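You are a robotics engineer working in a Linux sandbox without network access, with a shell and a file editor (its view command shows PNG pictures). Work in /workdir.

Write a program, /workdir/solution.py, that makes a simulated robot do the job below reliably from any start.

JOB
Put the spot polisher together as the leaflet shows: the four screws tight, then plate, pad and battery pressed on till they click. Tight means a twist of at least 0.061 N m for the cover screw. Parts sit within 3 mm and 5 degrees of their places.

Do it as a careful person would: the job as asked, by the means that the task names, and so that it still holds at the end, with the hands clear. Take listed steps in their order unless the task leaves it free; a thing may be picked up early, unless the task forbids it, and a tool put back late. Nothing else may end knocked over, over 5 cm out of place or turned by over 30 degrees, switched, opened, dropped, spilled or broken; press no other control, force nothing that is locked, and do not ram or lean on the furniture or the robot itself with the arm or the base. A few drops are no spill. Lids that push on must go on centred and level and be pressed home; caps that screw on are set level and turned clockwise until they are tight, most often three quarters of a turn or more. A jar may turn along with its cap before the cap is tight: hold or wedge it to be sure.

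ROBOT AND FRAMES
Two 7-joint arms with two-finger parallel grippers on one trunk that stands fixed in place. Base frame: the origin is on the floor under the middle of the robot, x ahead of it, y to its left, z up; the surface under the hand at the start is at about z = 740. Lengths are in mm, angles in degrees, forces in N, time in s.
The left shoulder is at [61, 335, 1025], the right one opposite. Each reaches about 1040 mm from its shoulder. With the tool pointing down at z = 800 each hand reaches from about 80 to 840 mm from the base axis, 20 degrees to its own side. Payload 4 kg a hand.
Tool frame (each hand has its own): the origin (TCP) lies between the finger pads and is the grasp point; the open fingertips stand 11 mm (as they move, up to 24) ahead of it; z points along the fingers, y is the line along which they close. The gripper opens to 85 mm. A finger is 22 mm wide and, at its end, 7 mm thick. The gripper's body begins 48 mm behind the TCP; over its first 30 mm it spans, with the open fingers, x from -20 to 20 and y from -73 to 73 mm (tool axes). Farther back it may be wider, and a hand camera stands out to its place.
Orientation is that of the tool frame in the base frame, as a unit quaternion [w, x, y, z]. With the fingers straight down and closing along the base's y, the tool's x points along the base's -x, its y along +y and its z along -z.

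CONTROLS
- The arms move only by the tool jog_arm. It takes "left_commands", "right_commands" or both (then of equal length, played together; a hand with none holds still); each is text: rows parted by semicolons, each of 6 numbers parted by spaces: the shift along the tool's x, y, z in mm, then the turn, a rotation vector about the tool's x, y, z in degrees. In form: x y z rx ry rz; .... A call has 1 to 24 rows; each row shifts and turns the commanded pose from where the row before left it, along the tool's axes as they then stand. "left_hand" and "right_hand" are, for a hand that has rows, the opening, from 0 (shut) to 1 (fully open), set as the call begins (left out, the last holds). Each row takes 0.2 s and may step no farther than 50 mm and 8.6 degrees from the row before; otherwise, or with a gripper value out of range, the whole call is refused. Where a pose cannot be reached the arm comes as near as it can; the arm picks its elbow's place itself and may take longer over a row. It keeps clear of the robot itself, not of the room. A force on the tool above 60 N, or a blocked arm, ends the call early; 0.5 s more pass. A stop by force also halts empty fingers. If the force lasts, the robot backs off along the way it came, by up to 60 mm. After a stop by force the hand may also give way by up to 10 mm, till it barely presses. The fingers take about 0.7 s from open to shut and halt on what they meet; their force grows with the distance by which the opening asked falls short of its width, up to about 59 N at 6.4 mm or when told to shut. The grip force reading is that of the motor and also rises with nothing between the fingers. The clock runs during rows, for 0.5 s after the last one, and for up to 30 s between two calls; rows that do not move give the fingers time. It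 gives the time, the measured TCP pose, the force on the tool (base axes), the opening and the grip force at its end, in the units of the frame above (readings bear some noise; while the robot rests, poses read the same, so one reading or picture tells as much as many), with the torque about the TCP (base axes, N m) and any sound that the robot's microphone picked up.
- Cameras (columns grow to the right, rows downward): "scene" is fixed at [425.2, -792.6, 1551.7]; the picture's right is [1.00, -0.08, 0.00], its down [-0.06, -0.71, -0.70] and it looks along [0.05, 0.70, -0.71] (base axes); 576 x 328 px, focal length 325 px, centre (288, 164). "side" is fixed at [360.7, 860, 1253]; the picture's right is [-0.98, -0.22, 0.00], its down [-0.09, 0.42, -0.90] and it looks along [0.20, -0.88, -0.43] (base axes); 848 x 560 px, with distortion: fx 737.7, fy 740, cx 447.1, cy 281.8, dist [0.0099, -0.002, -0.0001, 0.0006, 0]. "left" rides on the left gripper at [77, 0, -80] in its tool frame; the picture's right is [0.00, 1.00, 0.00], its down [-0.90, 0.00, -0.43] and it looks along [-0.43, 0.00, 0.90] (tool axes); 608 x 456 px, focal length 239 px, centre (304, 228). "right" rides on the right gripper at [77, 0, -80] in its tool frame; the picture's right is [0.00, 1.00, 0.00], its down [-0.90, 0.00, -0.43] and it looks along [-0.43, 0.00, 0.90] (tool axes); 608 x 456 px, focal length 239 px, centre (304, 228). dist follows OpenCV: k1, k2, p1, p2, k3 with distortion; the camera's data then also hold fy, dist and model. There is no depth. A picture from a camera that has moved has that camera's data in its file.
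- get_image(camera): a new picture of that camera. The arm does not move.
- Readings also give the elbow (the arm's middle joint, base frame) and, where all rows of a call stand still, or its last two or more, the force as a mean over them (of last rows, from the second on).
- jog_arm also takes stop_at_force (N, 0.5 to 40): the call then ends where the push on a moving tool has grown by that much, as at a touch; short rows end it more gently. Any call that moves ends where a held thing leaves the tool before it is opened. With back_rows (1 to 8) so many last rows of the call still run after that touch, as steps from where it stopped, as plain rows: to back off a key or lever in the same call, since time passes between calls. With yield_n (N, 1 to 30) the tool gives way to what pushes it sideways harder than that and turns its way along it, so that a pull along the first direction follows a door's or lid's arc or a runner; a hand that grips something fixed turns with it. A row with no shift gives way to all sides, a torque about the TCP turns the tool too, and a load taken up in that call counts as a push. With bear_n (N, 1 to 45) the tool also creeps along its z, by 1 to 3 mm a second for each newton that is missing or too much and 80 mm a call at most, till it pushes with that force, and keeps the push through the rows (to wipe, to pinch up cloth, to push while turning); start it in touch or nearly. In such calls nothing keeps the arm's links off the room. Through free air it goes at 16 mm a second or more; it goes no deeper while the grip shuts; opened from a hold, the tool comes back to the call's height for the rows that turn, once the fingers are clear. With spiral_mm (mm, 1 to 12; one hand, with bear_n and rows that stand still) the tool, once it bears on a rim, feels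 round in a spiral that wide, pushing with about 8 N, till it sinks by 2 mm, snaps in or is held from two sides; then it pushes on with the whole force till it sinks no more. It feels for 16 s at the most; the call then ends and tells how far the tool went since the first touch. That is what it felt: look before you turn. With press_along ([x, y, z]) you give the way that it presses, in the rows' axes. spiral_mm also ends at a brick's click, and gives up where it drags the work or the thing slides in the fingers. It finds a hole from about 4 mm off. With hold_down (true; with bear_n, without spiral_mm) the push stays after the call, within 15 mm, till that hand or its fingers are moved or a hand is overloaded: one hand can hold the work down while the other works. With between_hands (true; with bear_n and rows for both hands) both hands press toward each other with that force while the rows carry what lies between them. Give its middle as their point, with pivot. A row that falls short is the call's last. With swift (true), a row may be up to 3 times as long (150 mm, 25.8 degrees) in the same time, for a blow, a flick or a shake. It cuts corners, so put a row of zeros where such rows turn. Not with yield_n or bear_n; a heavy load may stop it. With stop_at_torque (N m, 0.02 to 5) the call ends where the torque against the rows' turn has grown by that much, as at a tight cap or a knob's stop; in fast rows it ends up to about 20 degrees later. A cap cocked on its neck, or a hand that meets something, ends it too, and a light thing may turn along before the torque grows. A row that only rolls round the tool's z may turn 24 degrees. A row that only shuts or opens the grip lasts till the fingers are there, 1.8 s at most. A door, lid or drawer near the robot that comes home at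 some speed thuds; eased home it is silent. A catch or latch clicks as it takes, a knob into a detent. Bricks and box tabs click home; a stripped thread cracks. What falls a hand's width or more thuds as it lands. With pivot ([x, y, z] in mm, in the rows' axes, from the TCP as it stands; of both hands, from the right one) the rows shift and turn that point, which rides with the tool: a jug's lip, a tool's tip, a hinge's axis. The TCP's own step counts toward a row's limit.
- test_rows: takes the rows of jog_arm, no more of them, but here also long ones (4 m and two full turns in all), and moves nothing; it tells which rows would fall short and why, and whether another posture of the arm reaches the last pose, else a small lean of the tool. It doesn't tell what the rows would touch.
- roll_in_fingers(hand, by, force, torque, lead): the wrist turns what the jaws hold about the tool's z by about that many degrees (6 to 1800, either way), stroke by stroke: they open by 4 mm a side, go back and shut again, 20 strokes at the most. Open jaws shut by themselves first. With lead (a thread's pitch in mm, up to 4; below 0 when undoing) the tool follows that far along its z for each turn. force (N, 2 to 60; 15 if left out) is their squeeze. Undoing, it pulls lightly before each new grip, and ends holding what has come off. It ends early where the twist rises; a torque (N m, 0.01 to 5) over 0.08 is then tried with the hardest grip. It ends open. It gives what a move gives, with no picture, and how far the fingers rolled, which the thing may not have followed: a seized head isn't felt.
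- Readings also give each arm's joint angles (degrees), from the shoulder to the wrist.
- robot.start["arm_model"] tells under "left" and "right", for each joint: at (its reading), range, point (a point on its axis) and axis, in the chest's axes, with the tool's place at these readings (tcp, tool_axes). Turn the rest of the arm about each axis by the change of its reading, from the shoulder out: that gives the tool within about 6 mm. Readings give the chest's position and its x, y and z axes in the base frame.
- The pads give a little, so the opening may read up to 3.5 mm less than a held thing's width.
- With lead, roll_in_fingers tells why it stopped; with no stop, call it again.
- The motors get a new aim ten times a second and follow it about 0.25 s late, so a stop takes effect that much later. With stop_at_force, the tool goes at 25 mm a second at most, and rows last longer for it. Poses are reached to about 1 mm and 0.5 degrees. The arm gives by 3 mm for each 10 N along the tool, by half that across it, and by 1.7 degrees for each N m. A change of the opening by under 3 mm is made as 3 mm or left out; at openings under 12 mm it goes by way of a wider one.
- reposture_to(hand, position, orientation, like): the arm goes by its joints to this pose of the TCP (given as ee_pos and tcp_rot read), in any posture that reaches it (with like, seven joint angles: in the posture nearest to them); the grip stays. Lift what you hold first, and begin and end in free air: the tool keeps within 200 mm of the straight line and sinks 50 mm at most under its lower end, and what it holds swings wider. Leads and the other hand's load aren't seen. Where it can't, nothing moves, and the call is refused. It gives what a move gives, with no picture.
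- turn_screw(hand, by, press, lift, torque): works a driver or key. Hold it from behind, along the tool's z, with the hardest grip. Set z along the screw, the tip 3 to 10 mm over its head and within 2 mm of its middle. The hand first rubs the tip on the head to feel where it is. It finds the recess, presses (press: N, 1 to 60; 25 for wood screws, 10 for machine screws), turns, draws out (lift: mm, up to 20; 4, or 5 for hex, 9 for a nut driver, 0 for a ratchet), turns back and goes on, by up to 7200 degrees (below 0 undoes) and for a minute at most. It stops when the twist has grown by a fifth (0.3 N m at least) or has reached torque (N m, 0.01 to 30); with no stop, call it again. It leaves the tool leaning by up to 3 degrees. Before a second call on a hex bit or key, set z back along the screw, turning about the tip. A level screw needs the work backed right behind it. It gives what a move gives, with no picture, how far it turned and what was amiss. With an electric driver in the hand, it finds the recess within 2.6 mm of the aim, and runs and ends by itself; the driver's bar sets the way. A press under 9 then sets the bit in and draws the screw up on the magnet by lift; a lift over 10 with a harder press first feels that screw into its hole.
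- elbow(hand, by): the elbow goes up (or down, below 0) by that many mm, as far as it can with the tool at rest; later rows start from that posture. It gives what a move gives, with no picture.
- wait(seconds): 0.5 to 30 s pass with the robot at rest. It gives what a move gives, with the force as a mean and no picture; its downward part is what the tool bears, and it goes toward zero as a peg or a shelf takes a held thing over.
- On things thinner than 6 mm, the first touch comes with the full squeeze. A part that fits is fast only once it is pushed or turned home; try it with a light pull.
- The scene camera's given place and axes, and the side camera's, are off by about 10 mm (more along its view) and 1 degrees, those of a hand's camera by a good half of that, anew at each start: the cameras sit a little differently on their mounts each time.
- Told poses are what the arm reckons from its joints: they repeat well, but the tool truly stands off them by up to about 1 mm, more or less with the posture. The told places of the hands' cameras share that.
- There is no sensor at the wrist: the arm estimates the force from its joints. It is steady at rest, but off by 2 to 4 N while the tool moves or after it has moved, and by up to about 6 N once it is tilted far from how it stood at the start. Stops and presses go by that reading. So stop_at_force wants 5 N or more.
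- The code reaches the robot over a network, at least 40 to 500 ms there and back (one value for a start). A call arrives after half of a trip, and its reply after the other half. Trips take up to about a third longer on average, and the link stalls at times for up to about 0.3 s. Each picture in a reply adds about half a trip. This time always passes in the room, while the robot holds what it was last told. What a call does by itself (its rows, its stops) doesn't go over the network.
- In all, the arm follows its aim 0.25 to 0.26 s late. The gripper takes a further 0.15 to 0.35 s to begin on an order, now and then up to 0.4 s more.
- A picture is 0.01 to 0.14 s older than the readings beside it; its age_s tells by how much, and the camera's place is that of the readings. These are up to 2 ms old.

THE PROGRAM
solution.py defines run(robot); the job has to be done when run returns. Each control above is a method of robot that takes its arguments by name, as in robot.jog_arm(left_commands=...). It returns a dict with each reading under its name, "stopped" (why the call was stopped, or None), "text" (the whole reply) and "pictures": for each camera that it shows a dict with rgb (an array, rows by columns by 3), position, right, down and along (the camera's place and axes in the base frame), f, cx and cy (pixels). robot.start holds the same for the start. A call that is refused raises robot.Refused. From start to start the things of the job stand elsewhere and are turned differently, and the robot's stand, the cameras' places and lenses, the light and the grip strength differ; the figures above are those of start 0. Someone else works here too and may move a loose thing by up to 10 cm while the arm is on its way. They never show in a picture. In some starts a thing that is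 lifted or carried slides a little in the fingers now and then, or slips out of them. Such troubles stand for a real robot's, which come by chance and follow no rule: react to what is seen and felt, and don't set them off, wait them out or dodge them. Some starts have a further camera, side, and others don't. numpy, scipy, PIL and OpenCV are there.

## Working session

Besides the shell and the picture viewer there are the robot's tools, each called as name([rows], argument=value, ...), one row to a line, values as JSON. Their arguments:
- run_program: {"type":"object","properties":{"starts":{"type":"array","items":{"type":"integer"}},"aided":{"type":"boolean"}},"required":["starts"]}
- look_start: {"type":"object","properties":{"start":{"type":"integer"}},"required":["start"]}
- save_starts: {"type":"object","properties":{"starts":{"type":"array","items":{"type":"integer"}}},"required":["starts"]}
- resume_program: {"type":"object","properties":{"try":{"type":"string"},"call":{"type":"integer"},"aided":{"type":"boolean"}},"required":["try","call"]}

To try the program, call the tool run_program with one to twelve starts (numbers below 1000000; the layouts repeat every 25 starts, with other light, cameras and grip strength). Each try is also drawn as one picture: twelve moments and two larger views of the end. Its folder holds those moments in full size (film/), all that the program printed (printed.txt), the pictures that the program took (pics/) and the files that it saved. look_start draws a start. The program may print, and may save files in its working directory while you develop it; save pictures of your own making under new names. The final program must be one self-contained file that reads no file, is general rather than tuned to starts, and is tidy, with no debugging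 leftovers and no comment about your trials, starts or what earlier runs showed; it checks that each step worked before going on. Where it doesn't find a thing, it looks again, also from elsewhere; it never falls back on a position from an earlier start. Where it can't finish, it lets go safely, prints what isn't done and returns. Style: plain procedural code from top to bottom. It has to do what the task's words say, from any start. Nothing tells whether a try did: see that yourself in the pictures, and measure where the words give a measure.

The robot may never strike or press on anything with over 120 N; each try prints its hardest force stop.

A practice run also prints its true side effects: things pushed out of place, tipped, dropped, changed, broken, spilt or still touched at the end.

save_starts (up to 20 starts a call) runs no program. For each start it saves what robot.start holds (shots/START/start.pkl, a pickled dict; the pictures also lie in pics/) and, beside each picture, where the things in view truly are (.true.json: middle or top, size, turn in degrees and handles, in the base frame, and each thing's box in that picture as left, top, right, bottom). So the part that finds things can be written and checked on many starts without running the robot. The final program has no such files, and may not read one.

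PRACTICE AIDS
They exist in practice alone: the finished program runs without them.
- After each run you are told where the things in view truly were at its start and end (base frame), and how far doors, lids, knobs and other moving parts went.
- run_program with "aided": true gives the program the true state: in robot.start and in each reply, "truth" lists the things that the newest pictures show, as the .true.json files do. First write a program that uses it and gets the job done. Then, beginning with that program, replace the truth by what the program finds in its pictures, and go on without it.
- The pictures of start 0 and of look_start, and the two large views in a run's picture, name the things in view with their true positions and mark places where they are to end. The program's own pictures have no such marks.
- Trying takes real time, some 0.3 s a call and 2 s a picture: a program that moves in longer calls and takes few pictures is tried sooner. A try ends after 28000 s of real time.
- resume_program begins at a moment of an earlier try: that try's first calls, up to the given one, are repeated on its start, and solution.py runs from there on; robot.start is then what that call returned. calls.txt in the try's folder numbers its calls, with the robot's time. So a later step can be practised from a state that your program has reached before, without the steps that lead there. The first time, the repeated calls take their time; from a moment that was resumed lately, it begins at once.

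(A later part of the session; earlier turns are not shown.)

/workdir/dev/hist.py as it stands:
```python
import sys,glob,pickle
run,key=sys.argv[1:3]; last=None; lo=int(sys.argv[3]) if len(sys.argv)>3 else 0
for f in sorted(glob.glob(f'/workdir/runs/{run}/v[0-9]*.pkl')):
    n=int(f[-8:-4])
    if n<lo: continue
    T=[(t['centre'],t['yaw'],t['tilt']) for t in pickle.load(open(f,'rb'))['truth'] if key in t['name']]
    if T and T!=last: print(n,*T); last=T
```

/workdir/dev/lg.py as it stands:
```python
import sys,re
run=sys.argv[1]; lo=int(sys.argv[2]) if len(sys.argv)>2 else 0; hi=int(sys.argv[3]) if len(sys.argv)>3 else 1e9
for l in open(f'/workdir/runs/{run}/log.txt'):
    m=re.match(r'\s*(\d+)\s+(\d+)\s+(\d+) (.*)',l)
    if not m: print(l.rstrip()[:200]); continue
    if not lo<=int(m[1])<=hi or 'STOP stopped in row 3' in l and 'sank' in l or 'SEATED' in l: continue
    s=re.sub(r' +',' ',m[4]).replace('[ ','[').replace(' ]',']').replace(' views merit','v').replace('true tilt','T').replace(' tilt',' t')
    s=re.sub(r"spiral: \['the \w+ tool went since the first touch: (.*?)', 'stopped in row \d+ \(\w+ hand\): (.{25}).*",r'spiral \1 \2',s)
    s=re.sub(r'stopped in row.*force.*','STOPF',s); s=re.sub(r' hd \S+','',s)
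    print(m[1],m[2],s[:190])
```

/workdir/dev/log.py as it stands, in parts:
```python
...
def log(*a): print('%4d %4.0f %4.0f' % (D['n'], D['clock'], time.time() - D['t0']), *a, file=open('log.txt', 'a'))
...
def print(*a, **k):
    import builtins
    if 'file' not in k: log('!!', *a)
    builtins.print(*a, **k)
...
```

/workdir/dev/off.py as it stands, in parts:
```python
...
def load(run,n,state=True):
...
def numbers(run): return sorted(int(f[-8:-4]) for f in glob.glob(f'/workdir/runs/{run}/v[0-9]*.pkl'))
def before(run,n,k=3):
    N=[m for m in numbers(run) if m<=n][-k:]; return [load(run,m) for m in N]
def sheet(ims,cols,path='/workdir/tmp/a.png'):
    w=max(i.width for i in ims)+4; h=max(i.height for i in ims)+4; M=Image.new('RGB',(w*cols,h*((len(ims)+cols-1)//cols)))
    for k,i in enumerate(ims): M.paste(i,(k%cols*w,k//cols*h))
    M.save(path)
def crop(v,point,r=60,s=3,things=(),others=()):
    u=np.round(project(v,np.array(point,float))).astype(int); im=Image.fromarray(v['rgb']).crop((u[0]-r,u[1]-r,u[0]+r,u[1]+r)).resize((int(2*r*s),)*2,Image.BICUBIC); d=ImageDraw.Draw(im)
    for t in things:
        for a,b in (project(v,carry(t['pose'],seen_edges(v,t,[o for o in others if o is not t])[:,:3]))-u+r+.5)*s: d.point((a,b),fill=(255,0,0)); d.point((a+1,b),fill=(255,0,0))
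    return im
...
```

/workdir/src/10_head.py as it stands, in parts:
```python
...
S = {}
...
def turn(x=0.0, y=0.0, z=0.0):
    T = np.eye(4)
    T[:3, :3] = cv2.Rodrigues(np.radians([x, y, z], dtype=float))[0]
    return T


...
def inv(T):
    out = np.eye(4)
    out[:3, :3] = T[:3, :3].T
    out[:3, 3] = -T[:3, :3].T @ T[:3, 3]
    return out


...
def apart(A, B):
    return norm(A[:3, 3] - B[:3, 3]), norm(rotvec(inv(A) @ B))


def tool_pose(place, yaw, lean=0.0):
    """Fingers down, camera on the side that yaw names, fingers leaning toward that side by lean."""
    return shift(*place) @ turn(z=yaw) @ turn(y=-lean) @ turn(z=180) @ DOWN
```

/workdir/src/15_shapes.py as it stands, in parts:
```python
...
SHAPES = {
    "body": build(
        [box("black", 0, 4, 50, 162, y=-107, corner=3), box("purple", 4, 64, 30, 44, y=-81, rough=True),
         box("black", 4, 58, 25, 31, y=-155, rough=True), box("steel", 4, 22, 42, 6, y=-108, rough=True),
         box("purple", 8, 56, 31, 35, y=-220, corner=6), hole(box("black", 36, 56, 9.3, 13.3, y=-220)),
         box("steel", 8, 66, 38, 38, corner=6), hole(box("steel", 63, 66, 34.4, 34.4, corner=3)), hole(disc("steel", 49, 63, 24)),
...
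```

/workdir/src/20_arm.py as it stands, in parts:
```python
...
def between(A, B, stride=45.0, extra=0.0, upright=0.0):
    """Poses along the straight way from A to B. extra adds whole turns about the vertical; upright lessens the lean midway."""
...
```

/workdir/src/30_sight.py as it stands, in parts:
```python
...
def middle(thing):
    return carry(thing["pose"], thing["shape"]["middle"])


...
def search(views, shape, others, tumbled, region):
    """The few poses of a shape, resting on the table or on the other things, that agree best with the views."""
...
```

```bash
cd /workdir; python3 dev/lg.py 036_start141 355 515 | grep -v "press aim" | cut -c1-165 | sed 's/ yaw [-0-9.]*//g; s/ [0-9]*s$//'; echo; python3 dev/lg.py 036_start136 445 470 | cut -c1-175
```

```text
358 951  seen plate 3v 0.66 [448.1 96.6 760.2] t 41.5 | err [-0.9 -2.4 2.2] T 42
367 967  seen plate 3v 0.67 [447.9 97. 759.7] t 41.6 | err [-1.1 -2. 1.7] T 42
367 967  plan left w50 pitch0 lean42 x0.0 d6.5 o70/62 c2.2 [630.5 139.7 855.4]
373 985 !! the fingers met something on their way to the plate; trying again
382 1001  seen plate 3v 0.67 [448.2 96.5 760.] t 41.2 | err [-0.8 -2.5 2.] T 42
382 1001  plan left w50 pitch20 lean22 x-0.9 d6.7 o70/62 c2.4 [630.5 139.7 855.4]
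387 1014 !! the fingers met something on their way to the plate; trying again
396 1031  seen plate 3v 0.67 [447.7 96.9 759.9] t 41.7 | err [-0.3 -2.1 1.9] T 42
396 1031  plan left w50 pitch-30 lean12 x1.3 d6.8 o70/62 c2.8 [630.5 139.7 855.4]
401 1044 !! the fingers met something on their way to the plate; trying again
410 1059  seen plate 3v 0.64 [447.1 98. 760.4] t 42.8 | err [-0.9 -1. 2.4] T 42
410 1059  plan right w50 pitch-40 lean3 x1.6 d7.1 o70/62 c3.0 [630.5 139.7 855.4]
415 1077 !! the fingers met something on their way to the plate; trying again
425 1096  seen plate 3v 0.61 [447. 97.8 759.8] t 43.4 | err [-1. -1.2 1.8] T 42
425 1096  plan left w50 pitch0 lean43 x0.0 d6.5 o70/62 c3.3 [630.5 139.7 855.4]
430 1114 !! the fingers met something on their way to the plate; trying again
439 1128  seen plate 3v 0.66 [447.1 97.4 759.9] t 41.8 | err [-0.9 -1.6 1.9] T 42
439 1128  plan left w50 pitch-30 lean21 x1.2 d4.3 o70/62 c3.2 [630.5 139.7 855.4]
444 1141 !! the fingers met something on their way to the plate; trying again
454 1159  seen plate 3v 0.68 [447.7 97.1 760.] t 41.7 | err [-0.3 -1.9 2.] T 42
454 1159  plan right w50 pitch-30 lean21 x1.2 d4.3 o70/62 c3.4 [630.5 139.7 855.4]
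459 1177 !! the fingers met something on their way to the plate; trying again
468 1194  seen plate 3v 0.67 [447.4 97.5 759.7] t 41.0 | err [-1.6 -1.5 1.7] T 42
468 1194  plan left w50 pitch20 lean22 x-0.9 d6.7 o70/62 c2.4 [630.5 139.7 855.4]
474 1216  took merit 0.58 w 49.2 g 59.1 short [-0. 0. 0.] offset [-0.2 0.3 0.4]
476 1220  hold slid [-0.3 -0. -0.] [-0. -0.1 -0.] w 49.2 g 59.0 offset [-0.2 0.3 0.1] [630.4 139.9 888.6] t 0.1 | err [-1.6 1.9 4.6] T 2
477 1222  lower from 18 high 4.9 [-0.6 0.7] F [-1.5, -0.3, 1.4] STOPF
480 1226  hold slid [-0. -0. 0.] [-0. -0.1 -0.] w 49.2 g 59.2 offset [-0.4 0.1 0.2] [630.6 139.6 888.9] t 0.1 | err [-1.4 1.6 4.9] T 2
481 1229  lower from 18 high 5.1 [-0.7 0.1] F [-1.0, 0.3, 1.4] STOPF
482 1247  spiral: ['the left tool went since the first touch: [0.7, -0.5, -0.2]']
483 1248 !! the plate does not go onto its seat; trying again
485 1254  lower from 16 high 4.1 [0.5 -0.7] F [-2.3, 0.7, 9.1] 
496 1278  seen plate 3v 0.74 [521.1 -162.9 756.1] t 0.0 | err [0.1 -0.9 1.1] T 0
496 1278  plan left w50 pitch0 lean0 x0.0 d6.5 o70/62 c1.8 [630.5 139.7 855.4]
503 1301  took merit 0.78 w 50.0 g 59.2 short [0. -0. 0.] offset [-0. -0. -0.1]
506 1312  hold slid [-0.2 -0. -0.3] [-0. -0.4 -0.] w 50.0 g 59.6 offset [0.6 -0.3 0.2] [630.1 139.5 889.4] t 0.4 | err [0.1 0.5 1.4] T 0
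507 1314  lower from 18 high 0.7 [0.2 0.1] F [-0.9, -0.5, 6.1] 
515 1331  seen plate 3v 0.67 [630.7 140.3 870.4] t 0.5 | err [0.7 0.3 0.4] T 0
515 1331 == press plate

445 1074  seen plate 3v 0.62 [450.3 -88.5 760.] t 40.1 yaw 35.5 | err [1.3 2.5 2.] T 41 yaw -31.0 2s
445 1074  plan right w50 pitch10 lean30 x-0.4 d6.5 o70/62 c2.1 [630.8 90.3 855.2] 0s
451 1086  took merit 0.55 w 49.6 g 46.1 short [0. 0. 0.] offset [-0.2 0.4 0.1]
453 1090  hold slid [0.2 -0. 0.1] [-0. -0.1 -0.] w 49.3 g 45.4 offset [0.2 0.4 -0.2] [630.6 91.4 888.4] t 0.1 yaw -150.0 | err [0.6 -0.6 2.4] T 1 yaw -94.0
454 1092  lower from 18 high 1.9 [0.7 0.2] F [-1.3, -1.0, 6.9] 
457 1096  hold slid [0.1 -0.1 0.1] [-0. 0.1 -0.1] w 49.3 g 46.2 offset [0.1 0.6 -0.3] [631.1 90.5 888.4] t 0.1 yaw -149.9 | err [0.1 -0.5 2.4] T 1 yaw -94.0
458 1098  lower from 18 high 1.8 [-0.1 0.7] F [-0.7, -0.6, 6.3] 
459 1115  spiral: ['the right tool went since the first touch: [-1.8, -1.7, 0.0]']
468 1134  seen plate 3v 0.72 [631.1 91.3 870.4] t 0.7 yaw -150.0 | err [1.1 0.3 0.4] T 0 yaw -94.0 2s
468 1134 == press plate
```

```bash
cd /workdir; python3 dev/lg.py 036_start126 113 330 | grep -v "press aim\|hold slid\|took\|lower" | cut -c1-150 | sed 's/ yaw [-0-9.]*//g; s/ [0-9]*s$//'
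```

```text
113 283  seen spindle 3v 0.62 [580.8 89.4 825.5] t 0.2 | err [-0.2 -0.6 0.5] T 0
113 283 == drop cover
121 297  seen cover 3v 0.62 [684.2 204.6 751.1] t 0.0 | err [-0.8 0.6 0.1] T 0
129 344  STOP stopped in row 8 (left hand): the held thing left the tool; the commanded pose is now the measured one
129 344 !! the cover slipped out; trying again
129 344 == mount cover
139 362  seen cover 3v 0.70 [611.8 203.7 750.6] t 0.0 | err [-0.2 -0.3 -0.4] T 0
146 374  seen cover 3v 0.70 [611.6 203.9 750.9] t 0.0 | err [-0.4 -0.1 -0.1] T 0
146 374  plan left w31 pitch0 lean0 x0.0 d0.1 o51/43 c1.6 [580.1 89.4 803.1]
156 402  spiral [-1.3, 1.4, 0.0] it sank and bears again, 
169 426  seen cover 3v 0.58 [580.1 89.1 813.7] t 0.4 | err [0.1 0.1 -0.3] T 0
169 426 == drop blue bearing
177 440  seen blue bearing 3v 0.62 [558.6 210.2 746.8] t 0.0 | err [-0.4 0.2 -0.2] T 0
184 467 !! a move was refused: row 2 steps farther than a row can; nothing moved; trying again
189 481 == mount blue bearing
198 496  seen blue bearing 3v 0.64 [439.4 9.7 746.7] t 0.0 | err [-0.6 0.7 -0.3] T 0
198 496  plan left w22 pitch0 lean0 x0.0 d0.4 o42/34 c3.0 [580.1 89.4 821.1]
217 532  seen blue bearing 3v 0.56 [580.1 89.8 825.] t 2.9 | err [0.1 -0.2 -0.] T 0
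217 532 == mount spacer
225 548  seen spacer 3v 0.70 [758.8 70.2 744.4] t 0.0 | err [-0.2 0.2 0.4] T 0
225 548  plan left w18 pitch10 lean10 x-0.0 d1.0 o38/30 c3.6 [580.1 89.4 832.1]
243 580  seen spacer 3v 0.54 [579.9 89.4 836.9] t 3.1 | err [-0.1 -0.6 0.9] T 0
243 580 == mount counterweight
251 596  seen counterweight 3v 0.66 [531.9 347.4 745.9] t 0.0 | err [-0.1 -2.6 -0.1] T 0
251 596  plan left w31 pitch0 lean0 x-2.1 d4.4 o51/43 c2.1 [580.1 89.4 841.1]
268 629  seen counterweight 3v 0.64 [580.5 85.2 847.1] t 0.9 | err [0.5 0.2 0.1] T 0
268 629 == drop shroud
276 643  seen shroud 3v 0.66 [617.7 337.3 761.] t 0.0 | err [0.7 0.3 -0.] T 0
284 680  heard thud
284 680  STOP stopped in row 18 (left hand): the held thing left the tool; the commanded pose is now the measured one
284 680 !! the shroud slipped out; trying again
284 680 == mount shroud
293 698  seen shroud 3v 0.56 [492.4 66.2 772.2] t 36.4 | err [-0.6 1.2 -0.8] T 146
302 711  seen shroud 3v 0.59 [492.5 65.4 772.3] t 34.2 | err [-0.5 0.4 -0.7] T 146
302 711  plan left w56 pitch10 lean26 x-1.2 d7.1 o76/68 c1.9 [580.1 89.4 809.1]
320 745  seen shroud 3v 0.71 [580.5 88.8 830.] t 0.2 | err [0.5 -0.2 -0.] T 180
320 745 == drop plate
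328 758  seen plate 3v 0.73 [462.1 90.3 755.5] t 0.0 | err [0.1 -0.7 0.5] T 0
```

```bash
cd /workdir; cat dev/off.py; cut -c1-230 runs/036_start141/jogs.txt | awk '($1>=369 && $1<=373)||($1>=385 && $1<=386)||($1>=470 && $1<=474)'; cut -c1-230 runs/036_start126/jogs.txt | awk '($1>=182 && $1<=186)'
```

```text
import sys,glob,pickle,time,os
sys.path.insert(0,'/workdir/dev')
from PIL import Image, ImageDraw
for _p in sorted(glob.glob('/workdir/src/*.py')): exec(compile(open(_p).read(),_p,'exec'))
from an import montage
np.set_printoptions(precision=2,suppress=True,linewidth=170)
NAMES={'small red bearing':'red bearing','spindle gear':'spindle','gear cover':'cover','cover screw':'screw','large blue bearing':'blue bearing','spindle spacer':'spacer','brass counterweight':'counterweight','head shroud':'shroud','backing plate':'plate','spot pad':'pad','slim battery pack':'battery'}
def reset():
    S.clear(); M=shift(77,0,-80); M[:3,:3]=np.array([[0,1,0],[-0.9026,0,-0.4305],[-0.4305,0,0.9026]]).T
    S.update(offset={h:np.zeros(3) for h in HANDS},clicked=False,missed=[],bias={h:np.zeros(3) for h in HANDS},lens={h:dict(pose=np.eye(4)) for h in HANDS},things={},table=740.,rng=np.random.default_rng(0),shoulder={h:np.array([61,335.*SIDE[h],1025]) for h in HANDS})
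def mk(o):
    p=dict(o['pic'])
    if p['rgb'].ndim<3: p['rgb']=cv2.imdecode(p['rgb'],1)
    v=develop(o['hand'],p,o['tool'],o['width']); v['rgb']=p['rgb']; v['truth']=o.get('truth'); v['read']=o['tool']; return v
def lviews(run,name):
    O=pickle.load(open(f'/workdir/runs/{run}/{name}.pkl','rb'))
    if name=='survey':
        for o in O[:2]: S['bias'][o['hand']]=(told_pose(o['pic'])@inv(MOUNT))[:3,3]-o['tool'][:3,3]
    return [mk(o) for o in O]
def truth(start):
    out={}
    for f in glob.glob(f'/workdir/shots/{start%25}/pics/*.true.json'):
        import json
        j=json.load(open(f))
        for t in (j if isinstance(j,list) else j.get('things',j)): out[(t['name'],tuple(t['centre']))]=t
    return list(out.values())
def overlay(v,things,s=3,crop=None,pad=10,others=(),size=450):
    U=[project(v,carry(t['pose'],seen_edges(v,t,[o for o in others if o is not t])[:,:3])) for t in things]
    u=np.vstack(U)
    if len(u)==0: return Image.new('RGB',(10,10))
    if crop is None: lo=np.floor(u.min(0)-pad).astype(int);hi=np.ceil(u.max(0)+pad).astype(int)
    else: lo,hi=np.array(crop[:2]),np.array(crop[2:])
    s=min(s,size/max(hi-lo))
    im=Image.fromarray(v['rgb']).crop((*lo,*hi));im=im.resize((int(im.width*s),int(im.height*s)),Image.BICUBIC);d=ImageDraw.Draw(im)
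    for a,b in (u-lo+.5)*s: d.point((a,b),fill=(255,0,0)); d.point((a+1,b),fill=(0,255,0)); d.point((a,b+1),fill=(0,255,255))
    return im

RUNS=['008_start%d'%k for k in (0,1,4,5,6,7,9,14,17,18,20,22)]
def truths(V):
    out={}
    for v in V:
        for t in v['truth'] or []: out[(t['name'],)+tuple(np.round(np.array(t['centre'])/ (1 if t['name']=='cover screw' else 1e4)))]=t
    return list(out.values())
def true_fixture(T):
    H=np.array([t['centre'] for t in T if t['name']=='tee hex key'][0])+[-25,435,0]; H[2]=740
    return {k:dict(shape=SHAPES[k],pose=shift(*H+d)) for k,d in (('body',[0,0,0]),('key stand',[0,-390,0]),('block',[130,-350,0]))}
def mid(t): return carry(t['pose'],t['shape']['middle'])
def tilt(t): return angle_between(t['pose'][:3,2],UP)
def restore(run):
    reset(); V=lviews(run,'survey'); d=pickle.load(open(f'/workdir/tmp/{run}.pkl','rb'))
    for h in HANDS: S['lens'][h]['pose']=d['lens'][h]
    for v,p in zip(V,d['views']): v['pose']=p
    S['table']=d['table']; S['things']={k:dict(shape=shape_of(k),pose=p) for k,p in d['things'].items()}
    return V
def best_views(V,x,n=2):
    sc=[len(seen_edges(v,x,[t for t in S['things'].values() if t is not x]))/norm(camera(v)[:3,3]-mid(x))**2 for v in V]
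    return [V[i] for i in np.argsort(sc)[::-1][:n]]
def load(run,n,state=True):
    d=pickle.load(open(f'/workdir/runs/{run}/v{n:04d}.pkl','rb'))
    if state:
        reset(); S.update({k:d[k] for k in ('table','held','offset','lens','aim','reading','busy')}); S['things']={k:dict(shape=shape_of(k),pose=p) for k,p in d['things'].items()}
    fs=sorted((f for f in glob.glob(f'/workdir/runs/{run}/pics/*.png') if '/000_' not in f),key=lambda f:int(os.path.basename(f).split('_')[0]))
    k=len(fs)-len(numbers(run)); f=fs[(k if k>2 else 0)+numbers(run).index(n)]; assert d['hand'] in f[-10:]
    rgb=np.array(Image.open(f).convert('RGB')); P=d['pose']
    v=develop(d['hand'],dict(rgb=rgb,position=P[:3,3],right=P[:3,0],down=P[:3,1],along=P[:3,2],f=d['f'],cx=d['centre'][0]+.5,cy=d['centre'][1]+.5),d['tool'],d['width'])
    v['pose']=P; v['tool']=v['gripper']['pose']=d['tool']; v['rgb']=rgb; v['truth']=d['truth']; v['n']=n; v['held']=d['held']; v['things']=d['things']
    return v
def numbers(run): return sorted(int(f[-8:-4]) for f in glob.glob(f'/workdir/runs/{run}/v[0-9]*.pkl'))
def before(run,n,k=3):
    N=[m for m in numbers(run) if m<=n][-k:]; return [load(run,m) for m in N]
def sheet(ims,cols,path='/workdir/tmp/a.png'):
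    w=max(i.width for i in ims)+4; h=max(i.height for i in ims)+4; M=Image.new('RGB',(w*cols,h*((len(ims)+cols-1)//cols)))
    for k,i in enumerate(ims): M.paste(i,(k%cols*w,k//cols*h))
    M.save(path)
def crop(v,point,r=60,s=3,things=(),others=()):
    u=np.round(project(v,np.array(point,float))).astype(int); im=Image.fromarray(v['rgb']).crop((u[0]-r,u[1]-r,u[0]+r,u[1]+r)).resize((int(2*r*s),)*2,Image.BICUBIC); d=ImageDraw.Draw(im)
    for t in things:
        for a,b in (project(v,carry(t['pose'],seen_edges(v,t,[o for o in others if o is not t])[:,:3]))-u+r+.5)*s: d.point((a,b),fill=(255,0,0)); d.point((a+1,b),fill=(255,0,0))
    return im
PICOFF=2
369 left 24 [ 54.2 -23.3  26.4   7.4   0.3 172.1] {'left_hand': 0.8235294117647058} aim0 [357.3  48.8 853.9] -> [429.3  69.  857.7] F [0.2, 1.7, 1.2] w 70.0 0.0 J [63. 45.  8. 92. 33. 68. 36.] 
370 left 5 [40.1 -2.2 48.4  0.  -0.5  7.5] {} aim0 [429.5  69.  857.7] -> [432.7  69.3 795.1] F [0.0, 0.6, 1.6] w 70.0 0.1 J [62. 52.  7. 92. 35. 63. 38.] 
372 left 7 [ 1.3  0.8 34.7  0.1 -0.   0.1] {'stop_at_force': 9.0} aim0 [433.5  69.4 795.5] -> [441.4  82.9 776.8] F [-0.3, 1.5, 3.5] w 70.0 0.3 J [62. 54.  8. 95. 38. 58. 36.] stopped in row 6 (left hand): the force on the tool ch
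373 left 5 [  0.   0. -35.   0.   0.   0.] {} aim0 [441.4  82.9 776.8] -> [430.   62.7 802.3] F [0.0, 0.8, 0.9] w 70.0 0.1 J [63. 51.  6. 92. 36. 63. 38.] 
386 left 7 [ 1.4  0.4 34.7  0.1 -0.   0.1] {'stop_at_force': 9.0} aim0 [443.6  79.6 803.8] -> [445.   87.5 783. ] F [0.8, 1.2, 2.8] w 70.0 0.1 J [41. 46. -6. 95. 30. 54. 65.] stopped in row 5 (left hand): the force on the tool cha
470 left 22 [263.  253.8 143.5  18.1  -0.4 125.5] {'left_hand': 0.8235294117647058} aim0 [379.9 499.9 999.9] -> [435.5  84.9 802.9] F [0.8, -0.3, 0.7] w 70.4 0.1 J [ 56.  40.  11. 106.  24.  39.  39.] 
472 left 7 [ 1.2 -0.4 34.5 -0.  -0.  -0. ] {'stop_at_force': 9.0} aim0 [435.3  85.  803.4] -> [444.7  93.7 771.7] F [-0.1, 0.1, 2.9] w 70.4 0.5 J [ 54.  44.  12. 107.  26.  34.  38.] 
473 left 1 [0. 0. 0. 0. 0. 0.] {'left_hand': 0.0} aim0 [444.2  93.4 771.1] -> [445.7  92.1 775.9] F [-0.3, 0.9, 11.7] w 49.2 59.4 J [ 55.  43.  12. 107.  26.  34.  37.] 
474 left 5 [ -8.4  -4.2 -23.1   0.    0.    0. ] {} aim0 [444.2  93.4 771.1] -> [444.2  92.6 796.1] F [1.1, 0.3, 0.6] w 49.2 59.1 J [ 54.  41.  11. 107.  25.  37.  39.] 
182 left 7 [-0.   0.8 35.1  0.  -0.  -0. ] {'stop_at_force': 9.0} aim0 [559.9 256.1 780.9] -> [559.2 225.9 763.5] F [4.0, 4.6, 1.5] w 41.5 0.1 J [-53. 108. -94.  86.  54.  64.  71.] 
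183 left 1 [0. 0. 0. 0. 0. 0.] {'left_hand': 0.0} aim0 [559.  225.7 763.3] -> [559.2 226.1 763.6] F [3.8, 4.8, 1.7] w 22.1 62.4 J [-53. 108. -94.  86.  54.  64.  71.] 
184 left 5 [ 21.6   0.  -12.5   0.    0.    0. ] {} aim0 [559.  225.7 763.3] -> [559.6 226.3 788.1] F [2.3, 4.3, -0.7] w 22.1 61.7 J [-53. 106. -95.  87.  52.  64.  69.] 
185 left 24 [ 52.8 151.9  16.4  38.7 -42.  -98. ] {} aim0 [559.3 226.  788.2] -> [473.5  70.2 822.4] F [1.7, 0.8, -1.3] w 22.1 61.8 J [ 12.  48. -48.  99.  58.  60. -98.] 
186 left 15 [-100.4   36.2  -13.5   17.8   42.   -46.1] {} aim0 [473.2  70.4 822.5] -> [432.2  -3.2 775.4] F [-0.9, -1.7, -2.5] w 22.1 62.4 J [  59.   73.  -19.   65.   58.   98. -154.] 
```

```bash
cd /workdir; cat > tmp/p1.py <<'EOF'
exec(open('dev/off.py').read())
run='036_start141'
V=before(run,371,4)+[load(run,n) for n in numbers(run) if 374<n<383][:2]+[load(run,475)]
ims=[]
load(run,371); x=S['things']['plate']; print(x['pose'])
for v in V[:6]: ims.append(crop(v,middle(x),70,3,[x]))
v=load(run,475); h=S['held']; x=dict(shape=SHAPES['plate'],pose=v['tool']@inv(h['hold']))
ims.append(crop(v,middle(x),105,2,[x]))
print([t for t in V[3]['truth'] if 'plate' in t['name']])
sheet(ims,4)
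EOF
python3 tmp/p1.py
```

```text
Traceback (most recent call last):
  File "/workdir/tmp/p1.py", line 3, in <module>
    V=before(run,371,4)+[load(run,n) for n in numbers(run) if 374<n<383][:2]+[load(run,475)]
                                                                              ~~~~^^^^^^^^^
  File "<string>", line 59, in load
FileNotFoundError: [Errno 2] No such file or directory: '/workdir/runs/036_start141/v0475.pkl'
```

View /workdir/tmp/a.png

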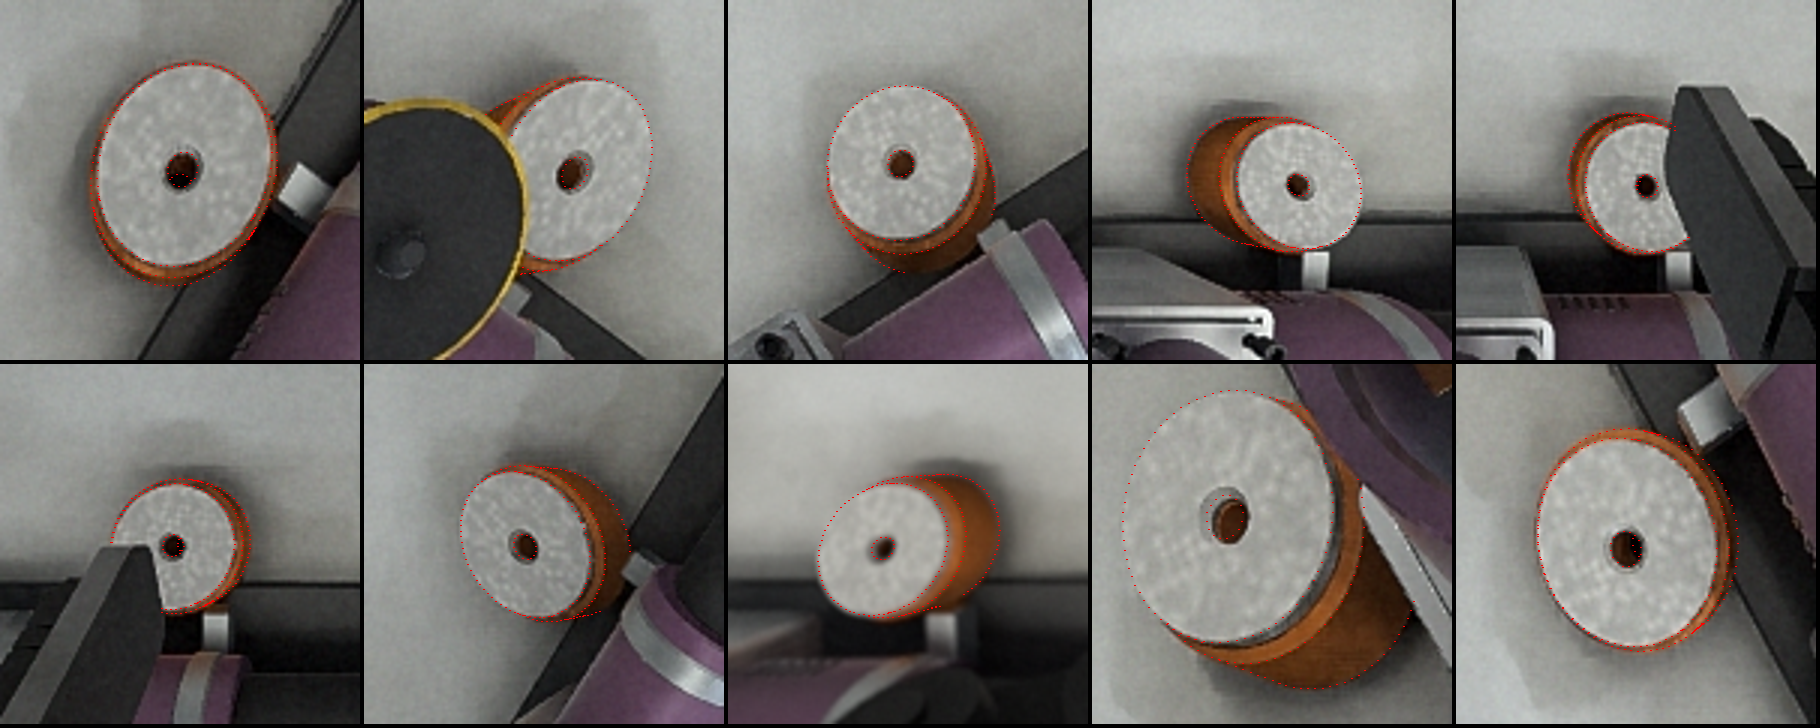

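```bash
cd /workdir; sed -i 's/475/476/g' tmp/p1.py; python3 tmp/p1.py
```

```text
[[  0.37  -0.87  -0.33 453.81]
 [  0.65   0.49  -0.58 107.42]
 [  0.66   0.     0.75 746.4 ]
 [  0.     0.     0.     1.  ]]
[{'name': 'backing plate', 'centre': [449.0, 99.0, 758.0], 'size': [50.0, 50.0, 31.0], 'yaw': -59.0, 'tilt': 42, 'foot_top_z': [723.0, 793.0]}]
```

View /workdir/tmp/a.png

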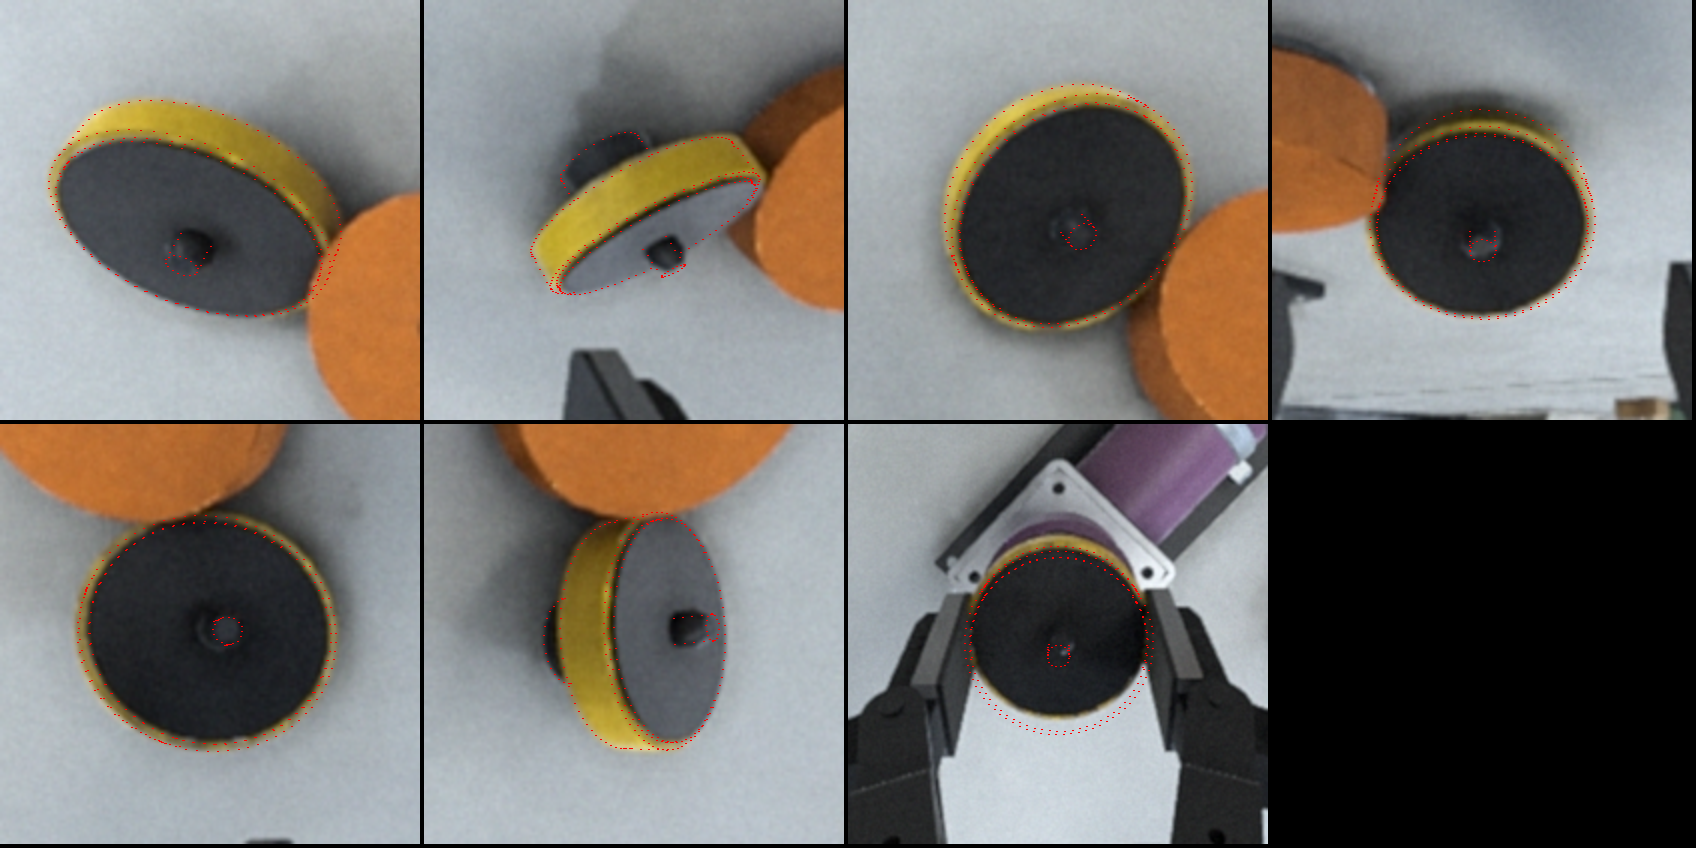

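```bash
cd /workdir; python3 dev/hist.py 036_start141 "spot pad" 0 | head; cat > tmp/hs.py <<'EOF'
import glob,re,os,numpy as np,collections
R=collections.defaultdict(list)
for run in sorted(glob.glob('runs/0[123]*')):
    if not os.path.exists(run+'/log.txt') or run[5:8]<'019': continue
    for l in open(run+'/log.txt'):
        if ' == ' in l: name=re.sub(r' \d','',l.split('==')[1].strip())
        m=re.search(r'hold slid \[(.*?)\] \[(.*?)\].*err \[(.*?)\] true tilt (\d+)',l)
        if m:
            s,r,e=(np.array(x.split(),float) for x in m.groups()[:3]); R[name].append((run[5:],l.split()[0],s,r,e,int(m[4])))
for k,v in R.items():
    E=np.array([x[4] for x in v]); med=np.median(E,0); print(k,len(v),'median err',med.round(1))
    for x in v:
        t=min(x[5],180-x[5])
        if np.abs(x[4]-med).max()>1.9 or t>3 or np.abs(x[2]).max()>1.2: print('   ',*x)
EOF
python3 tmp/hs.py
```

```text
5 ([533.0, 19.0, 751.0], -59.0, 0)
84 ([461.0, 45.0, 751.0], -59.0, 0)
189 ([475.0, 68.0, 751.0], -70.0, 0)
352 ([477.0, 53.0, 751.0], -52.0, 0)
376 ([480.0, 56.0, 751.0], -50.0, 0)
390 ([480.0, 55.0, 751.0], -50.0, 0)
404 ([480.0, 56.0, 751.0], -50.0, 0)
418 ([480.0, 55.0, 751.0], -50.0, 0)
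433 ([482.0, 57.0, 751.0], -49.0, 0)
476 ([485.0, 58.0, 751.0], -41.0, 0)
mount red bearing 35 median err [0.1 0.  0.7]
    019_start0 47 [ 0.1 -0.   0.1] [-0. -0. -0.] [0.4 0.1 0.8] 5
mount spindle 37 median err [ 0.1 -0.1  0.3]
    029_start115 72 [-0.1 -0.   0. ] [ 0.1 -0.4  0. ] [-0.8 -0.6  3.5] 0
    029_start115 77 [ 0.1 -0.   0. ] [ 0.1 -0.3  0. ] [-1.2 -0.7  3.4] 1
    036_start131 116 [-0.1 -0.  -0. ] [ 0.  -0.8 -0.5] [0.6 0.4 2.4] 3
mount cover 38 median err [ 0.5 -0.2  0.2]
mount screw 119 median err [ 0.1 -0.1  0.5]
    021_start5 197 [0.7 0.1 0.3] [-0.   0.3 -0.3] [0.1 0.9 2.6] 2
    024_start21 174 [ 0. -0. -0.] [ 0. -0. -0.] [-1.8  0.5  1.8] 3
    024_start22 363 [0.  0.2 0. ] [-0.1 -0.1 -0.5] [ 0.7 -1.9  0.8] 4
    027_start106 173 [0.5 0.  0.1] [-0.   0.1 -0.1] [-0.5  0.3  3.2] 2
    027_start113 146 [-0.3 -0.  -0.1] [ 0.   0.  -0.3] [-1.8  0.  -1. ] 1
    027_start115 353 [-0.1 -0.   0.1] [ 0.  -0.3  0.1] [ 0.1  0.8 -1.6] 1
    029_start106 146 [0.1 0.  0.1] [-0.  -0.2  0.1] [ 0.4 -0.6 -2.1] 1
    029_start113 242 [-0.4 -0.  -0.2] [0.1 0.2 0. ] [ 1.  -1.2 -0.1] 9
    029_start113 281 [-0.4 -0.2 -0.1] [ 0.1 -0.3  0.1] [-0.6 -0.4  0. ] 4
    030_start116 293 [-0.4  0.3 -0.1] [-0.1 -0.2 -1.2] [-2.1  0.7  1.4] 1
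mount blue bearing 25 median err [ 0.2 -0.1  0.2]
    021_start9 369 [-0.4 -0.  -0.1] [-0.   0.1  0. ] [ 2.1  0.3 -0.8] 4
    024_start12 663 [0.6 0.  0.2] [-0.  -0.1  0. ] [ 0.8 -0.9  2.9] 0
mount spacer 24 median err [ 0.1 -0.2  0.1]
    036_start131 409 [-0.  -0.2  0.1] [-0.   0.   0.8] [ 1.2 -1.   0.3] 5
mount counterweight 25 median err [0.4 0.1 0.2]
    036_start136 329 [ 0.2 -0.2  0.3] [0.  0.5 1.1] [0.9 0.2 1.5] 5
mount shroud 24 median err [0.3 0.  0.3]
mount plate 27 median err [ 0.3 -0.1  1. ]
    036_start141 476 [-0.3 -0.  -0. ] [-0.  -0.1 -0. ] [-1.6  1.9  4.6] 2
    036_start141 480 [-0. -0.  0.] [-0.  -0.1 -0. ] [-1.4  1.6  4.9] 2
mount pad 25 median err [0.  0.1 2.2]
    024_start22 897 [ 0.  0. -0.] [0. 0. 0.] [-0.  -0.1  6.7] 0
    030_start117 496 [-0. -0. -0.] [0. 0. 0.] [-0.   0.6  5.6] 0
mount battery 24 median err [ 0.5 -0.2  0. ]
    024_start12 851 [ 0.   0.  -0.1] [ 0.  -0.   0.2] [ 0.5 -0.6  3.6] 0
    024_start12 855 [ 0.2  0.  -0.1] [-0.   0.   0.6] [-0.5 -0.2  3.7] 1
```

```bash
cd /workdir; cat > tmp/hs2.py <<'EOF'
import glob,re,os,numpy as np,collections
R=collections.defaultdict(list)
for run in sorted(glob.glob('runs/0[123]*')):
    if not os.path.exists(run+'/log.txt') or run[5:8]<'019': continue
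    for l in open(run+'/log.txt'):
        if ' == ' in l: name=re.sub(r' \d','',l.split('==')[1].strip())
        m=re.search(r'lower from \d+ high (\S+)',l)
        if m and 'screw' not in name and 'mount' in name: R[name].append(m[1] if float(m[1])>1.3 else '.')
        if 'spiral:' in l and 'screw' not in name: R[name][-1]+='S' + ('+' if 'sank' in l else '-')
for k,v in R.items(): print(k,' '.join(v))
EOF
python3 tmp/hs2.py
cat > tmp/bt.py <<'EOF'
exec(open('dev/off.py').read())
rng=np.random.default_rng(0); worst=0
for i in range(3000):
    A,B=(tool_pose(rng.uniform(0,100,3),rng.uniform(-180,180),rng.uniform(-61,61))@turn(x=rng.uniform(-10,10)) for _ in range(2))
    W=[A,*between(A,B,40,0,rng.choice([0,.5,1]))]
    P=[A]+[T for a,b in zip(W,W[1:]) for T in between(a,b,48)]
    worst=max(worst,max(apart(a,b)[1] for a,b in zip(P,P[1:])))
print(worst)
EOF
python3 tmp/bt.py
```

```text
mount red bearing . . . . . . . . . . . . . . . . . . . . . . . . . . . . 2.7S+ . . . . . . . . . . .
mount spindle 1.5S+ . . . . . . . . . . . . . . . . . 1.7 . . 9.2S- . . . 3.8S+ 3.3S- 2.7 . . . . . . . . . . . . 1.8S- . .
mount cover 2.3S+ 3.6S- 2.5S- . 3.1S+ . . . 2.2S+ 1.9S+ . . . . . . 2.4S+ 2.4S+ 1.7S- . . . 2.7S+ . 2.1S+ . 2.9S+ . . . 2.1S+ . . 2.2S+ 3.6S+ . . 2.8S+ . . .
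mount blue bearing . . . . .S+ . . . . . . . . . . . . . . . . . . . . .
mount spacer . . . . . . . . . . . . . . . . . . . . . . . .
mount counterweight . . . . . . . . . . . . . . . . . . . . . . .S- . .
mount shroud . . . . . . 1.7S- . . . . . . . . . . . . . . . . .
mount plate . . . . . . . . . . . . . . . . . . . . . . 1.9 1.8S- 4.9 5.1S- 4.1 .
mount pad 4.6 4.5 4.3 5.2 4.8 5.9 5.1 10.5 4.8 5.1 5.6 4.3 5.3 4.7 8.7 7.0 5.8 5.6 6.0 5.3 4.4 2.9 5.2 4.1 5.9 4.2
mount battery . . . . 4.4 . 1.7 2.0S+ . . . . . . . . . . . . . . . .
8.441411944704873
```

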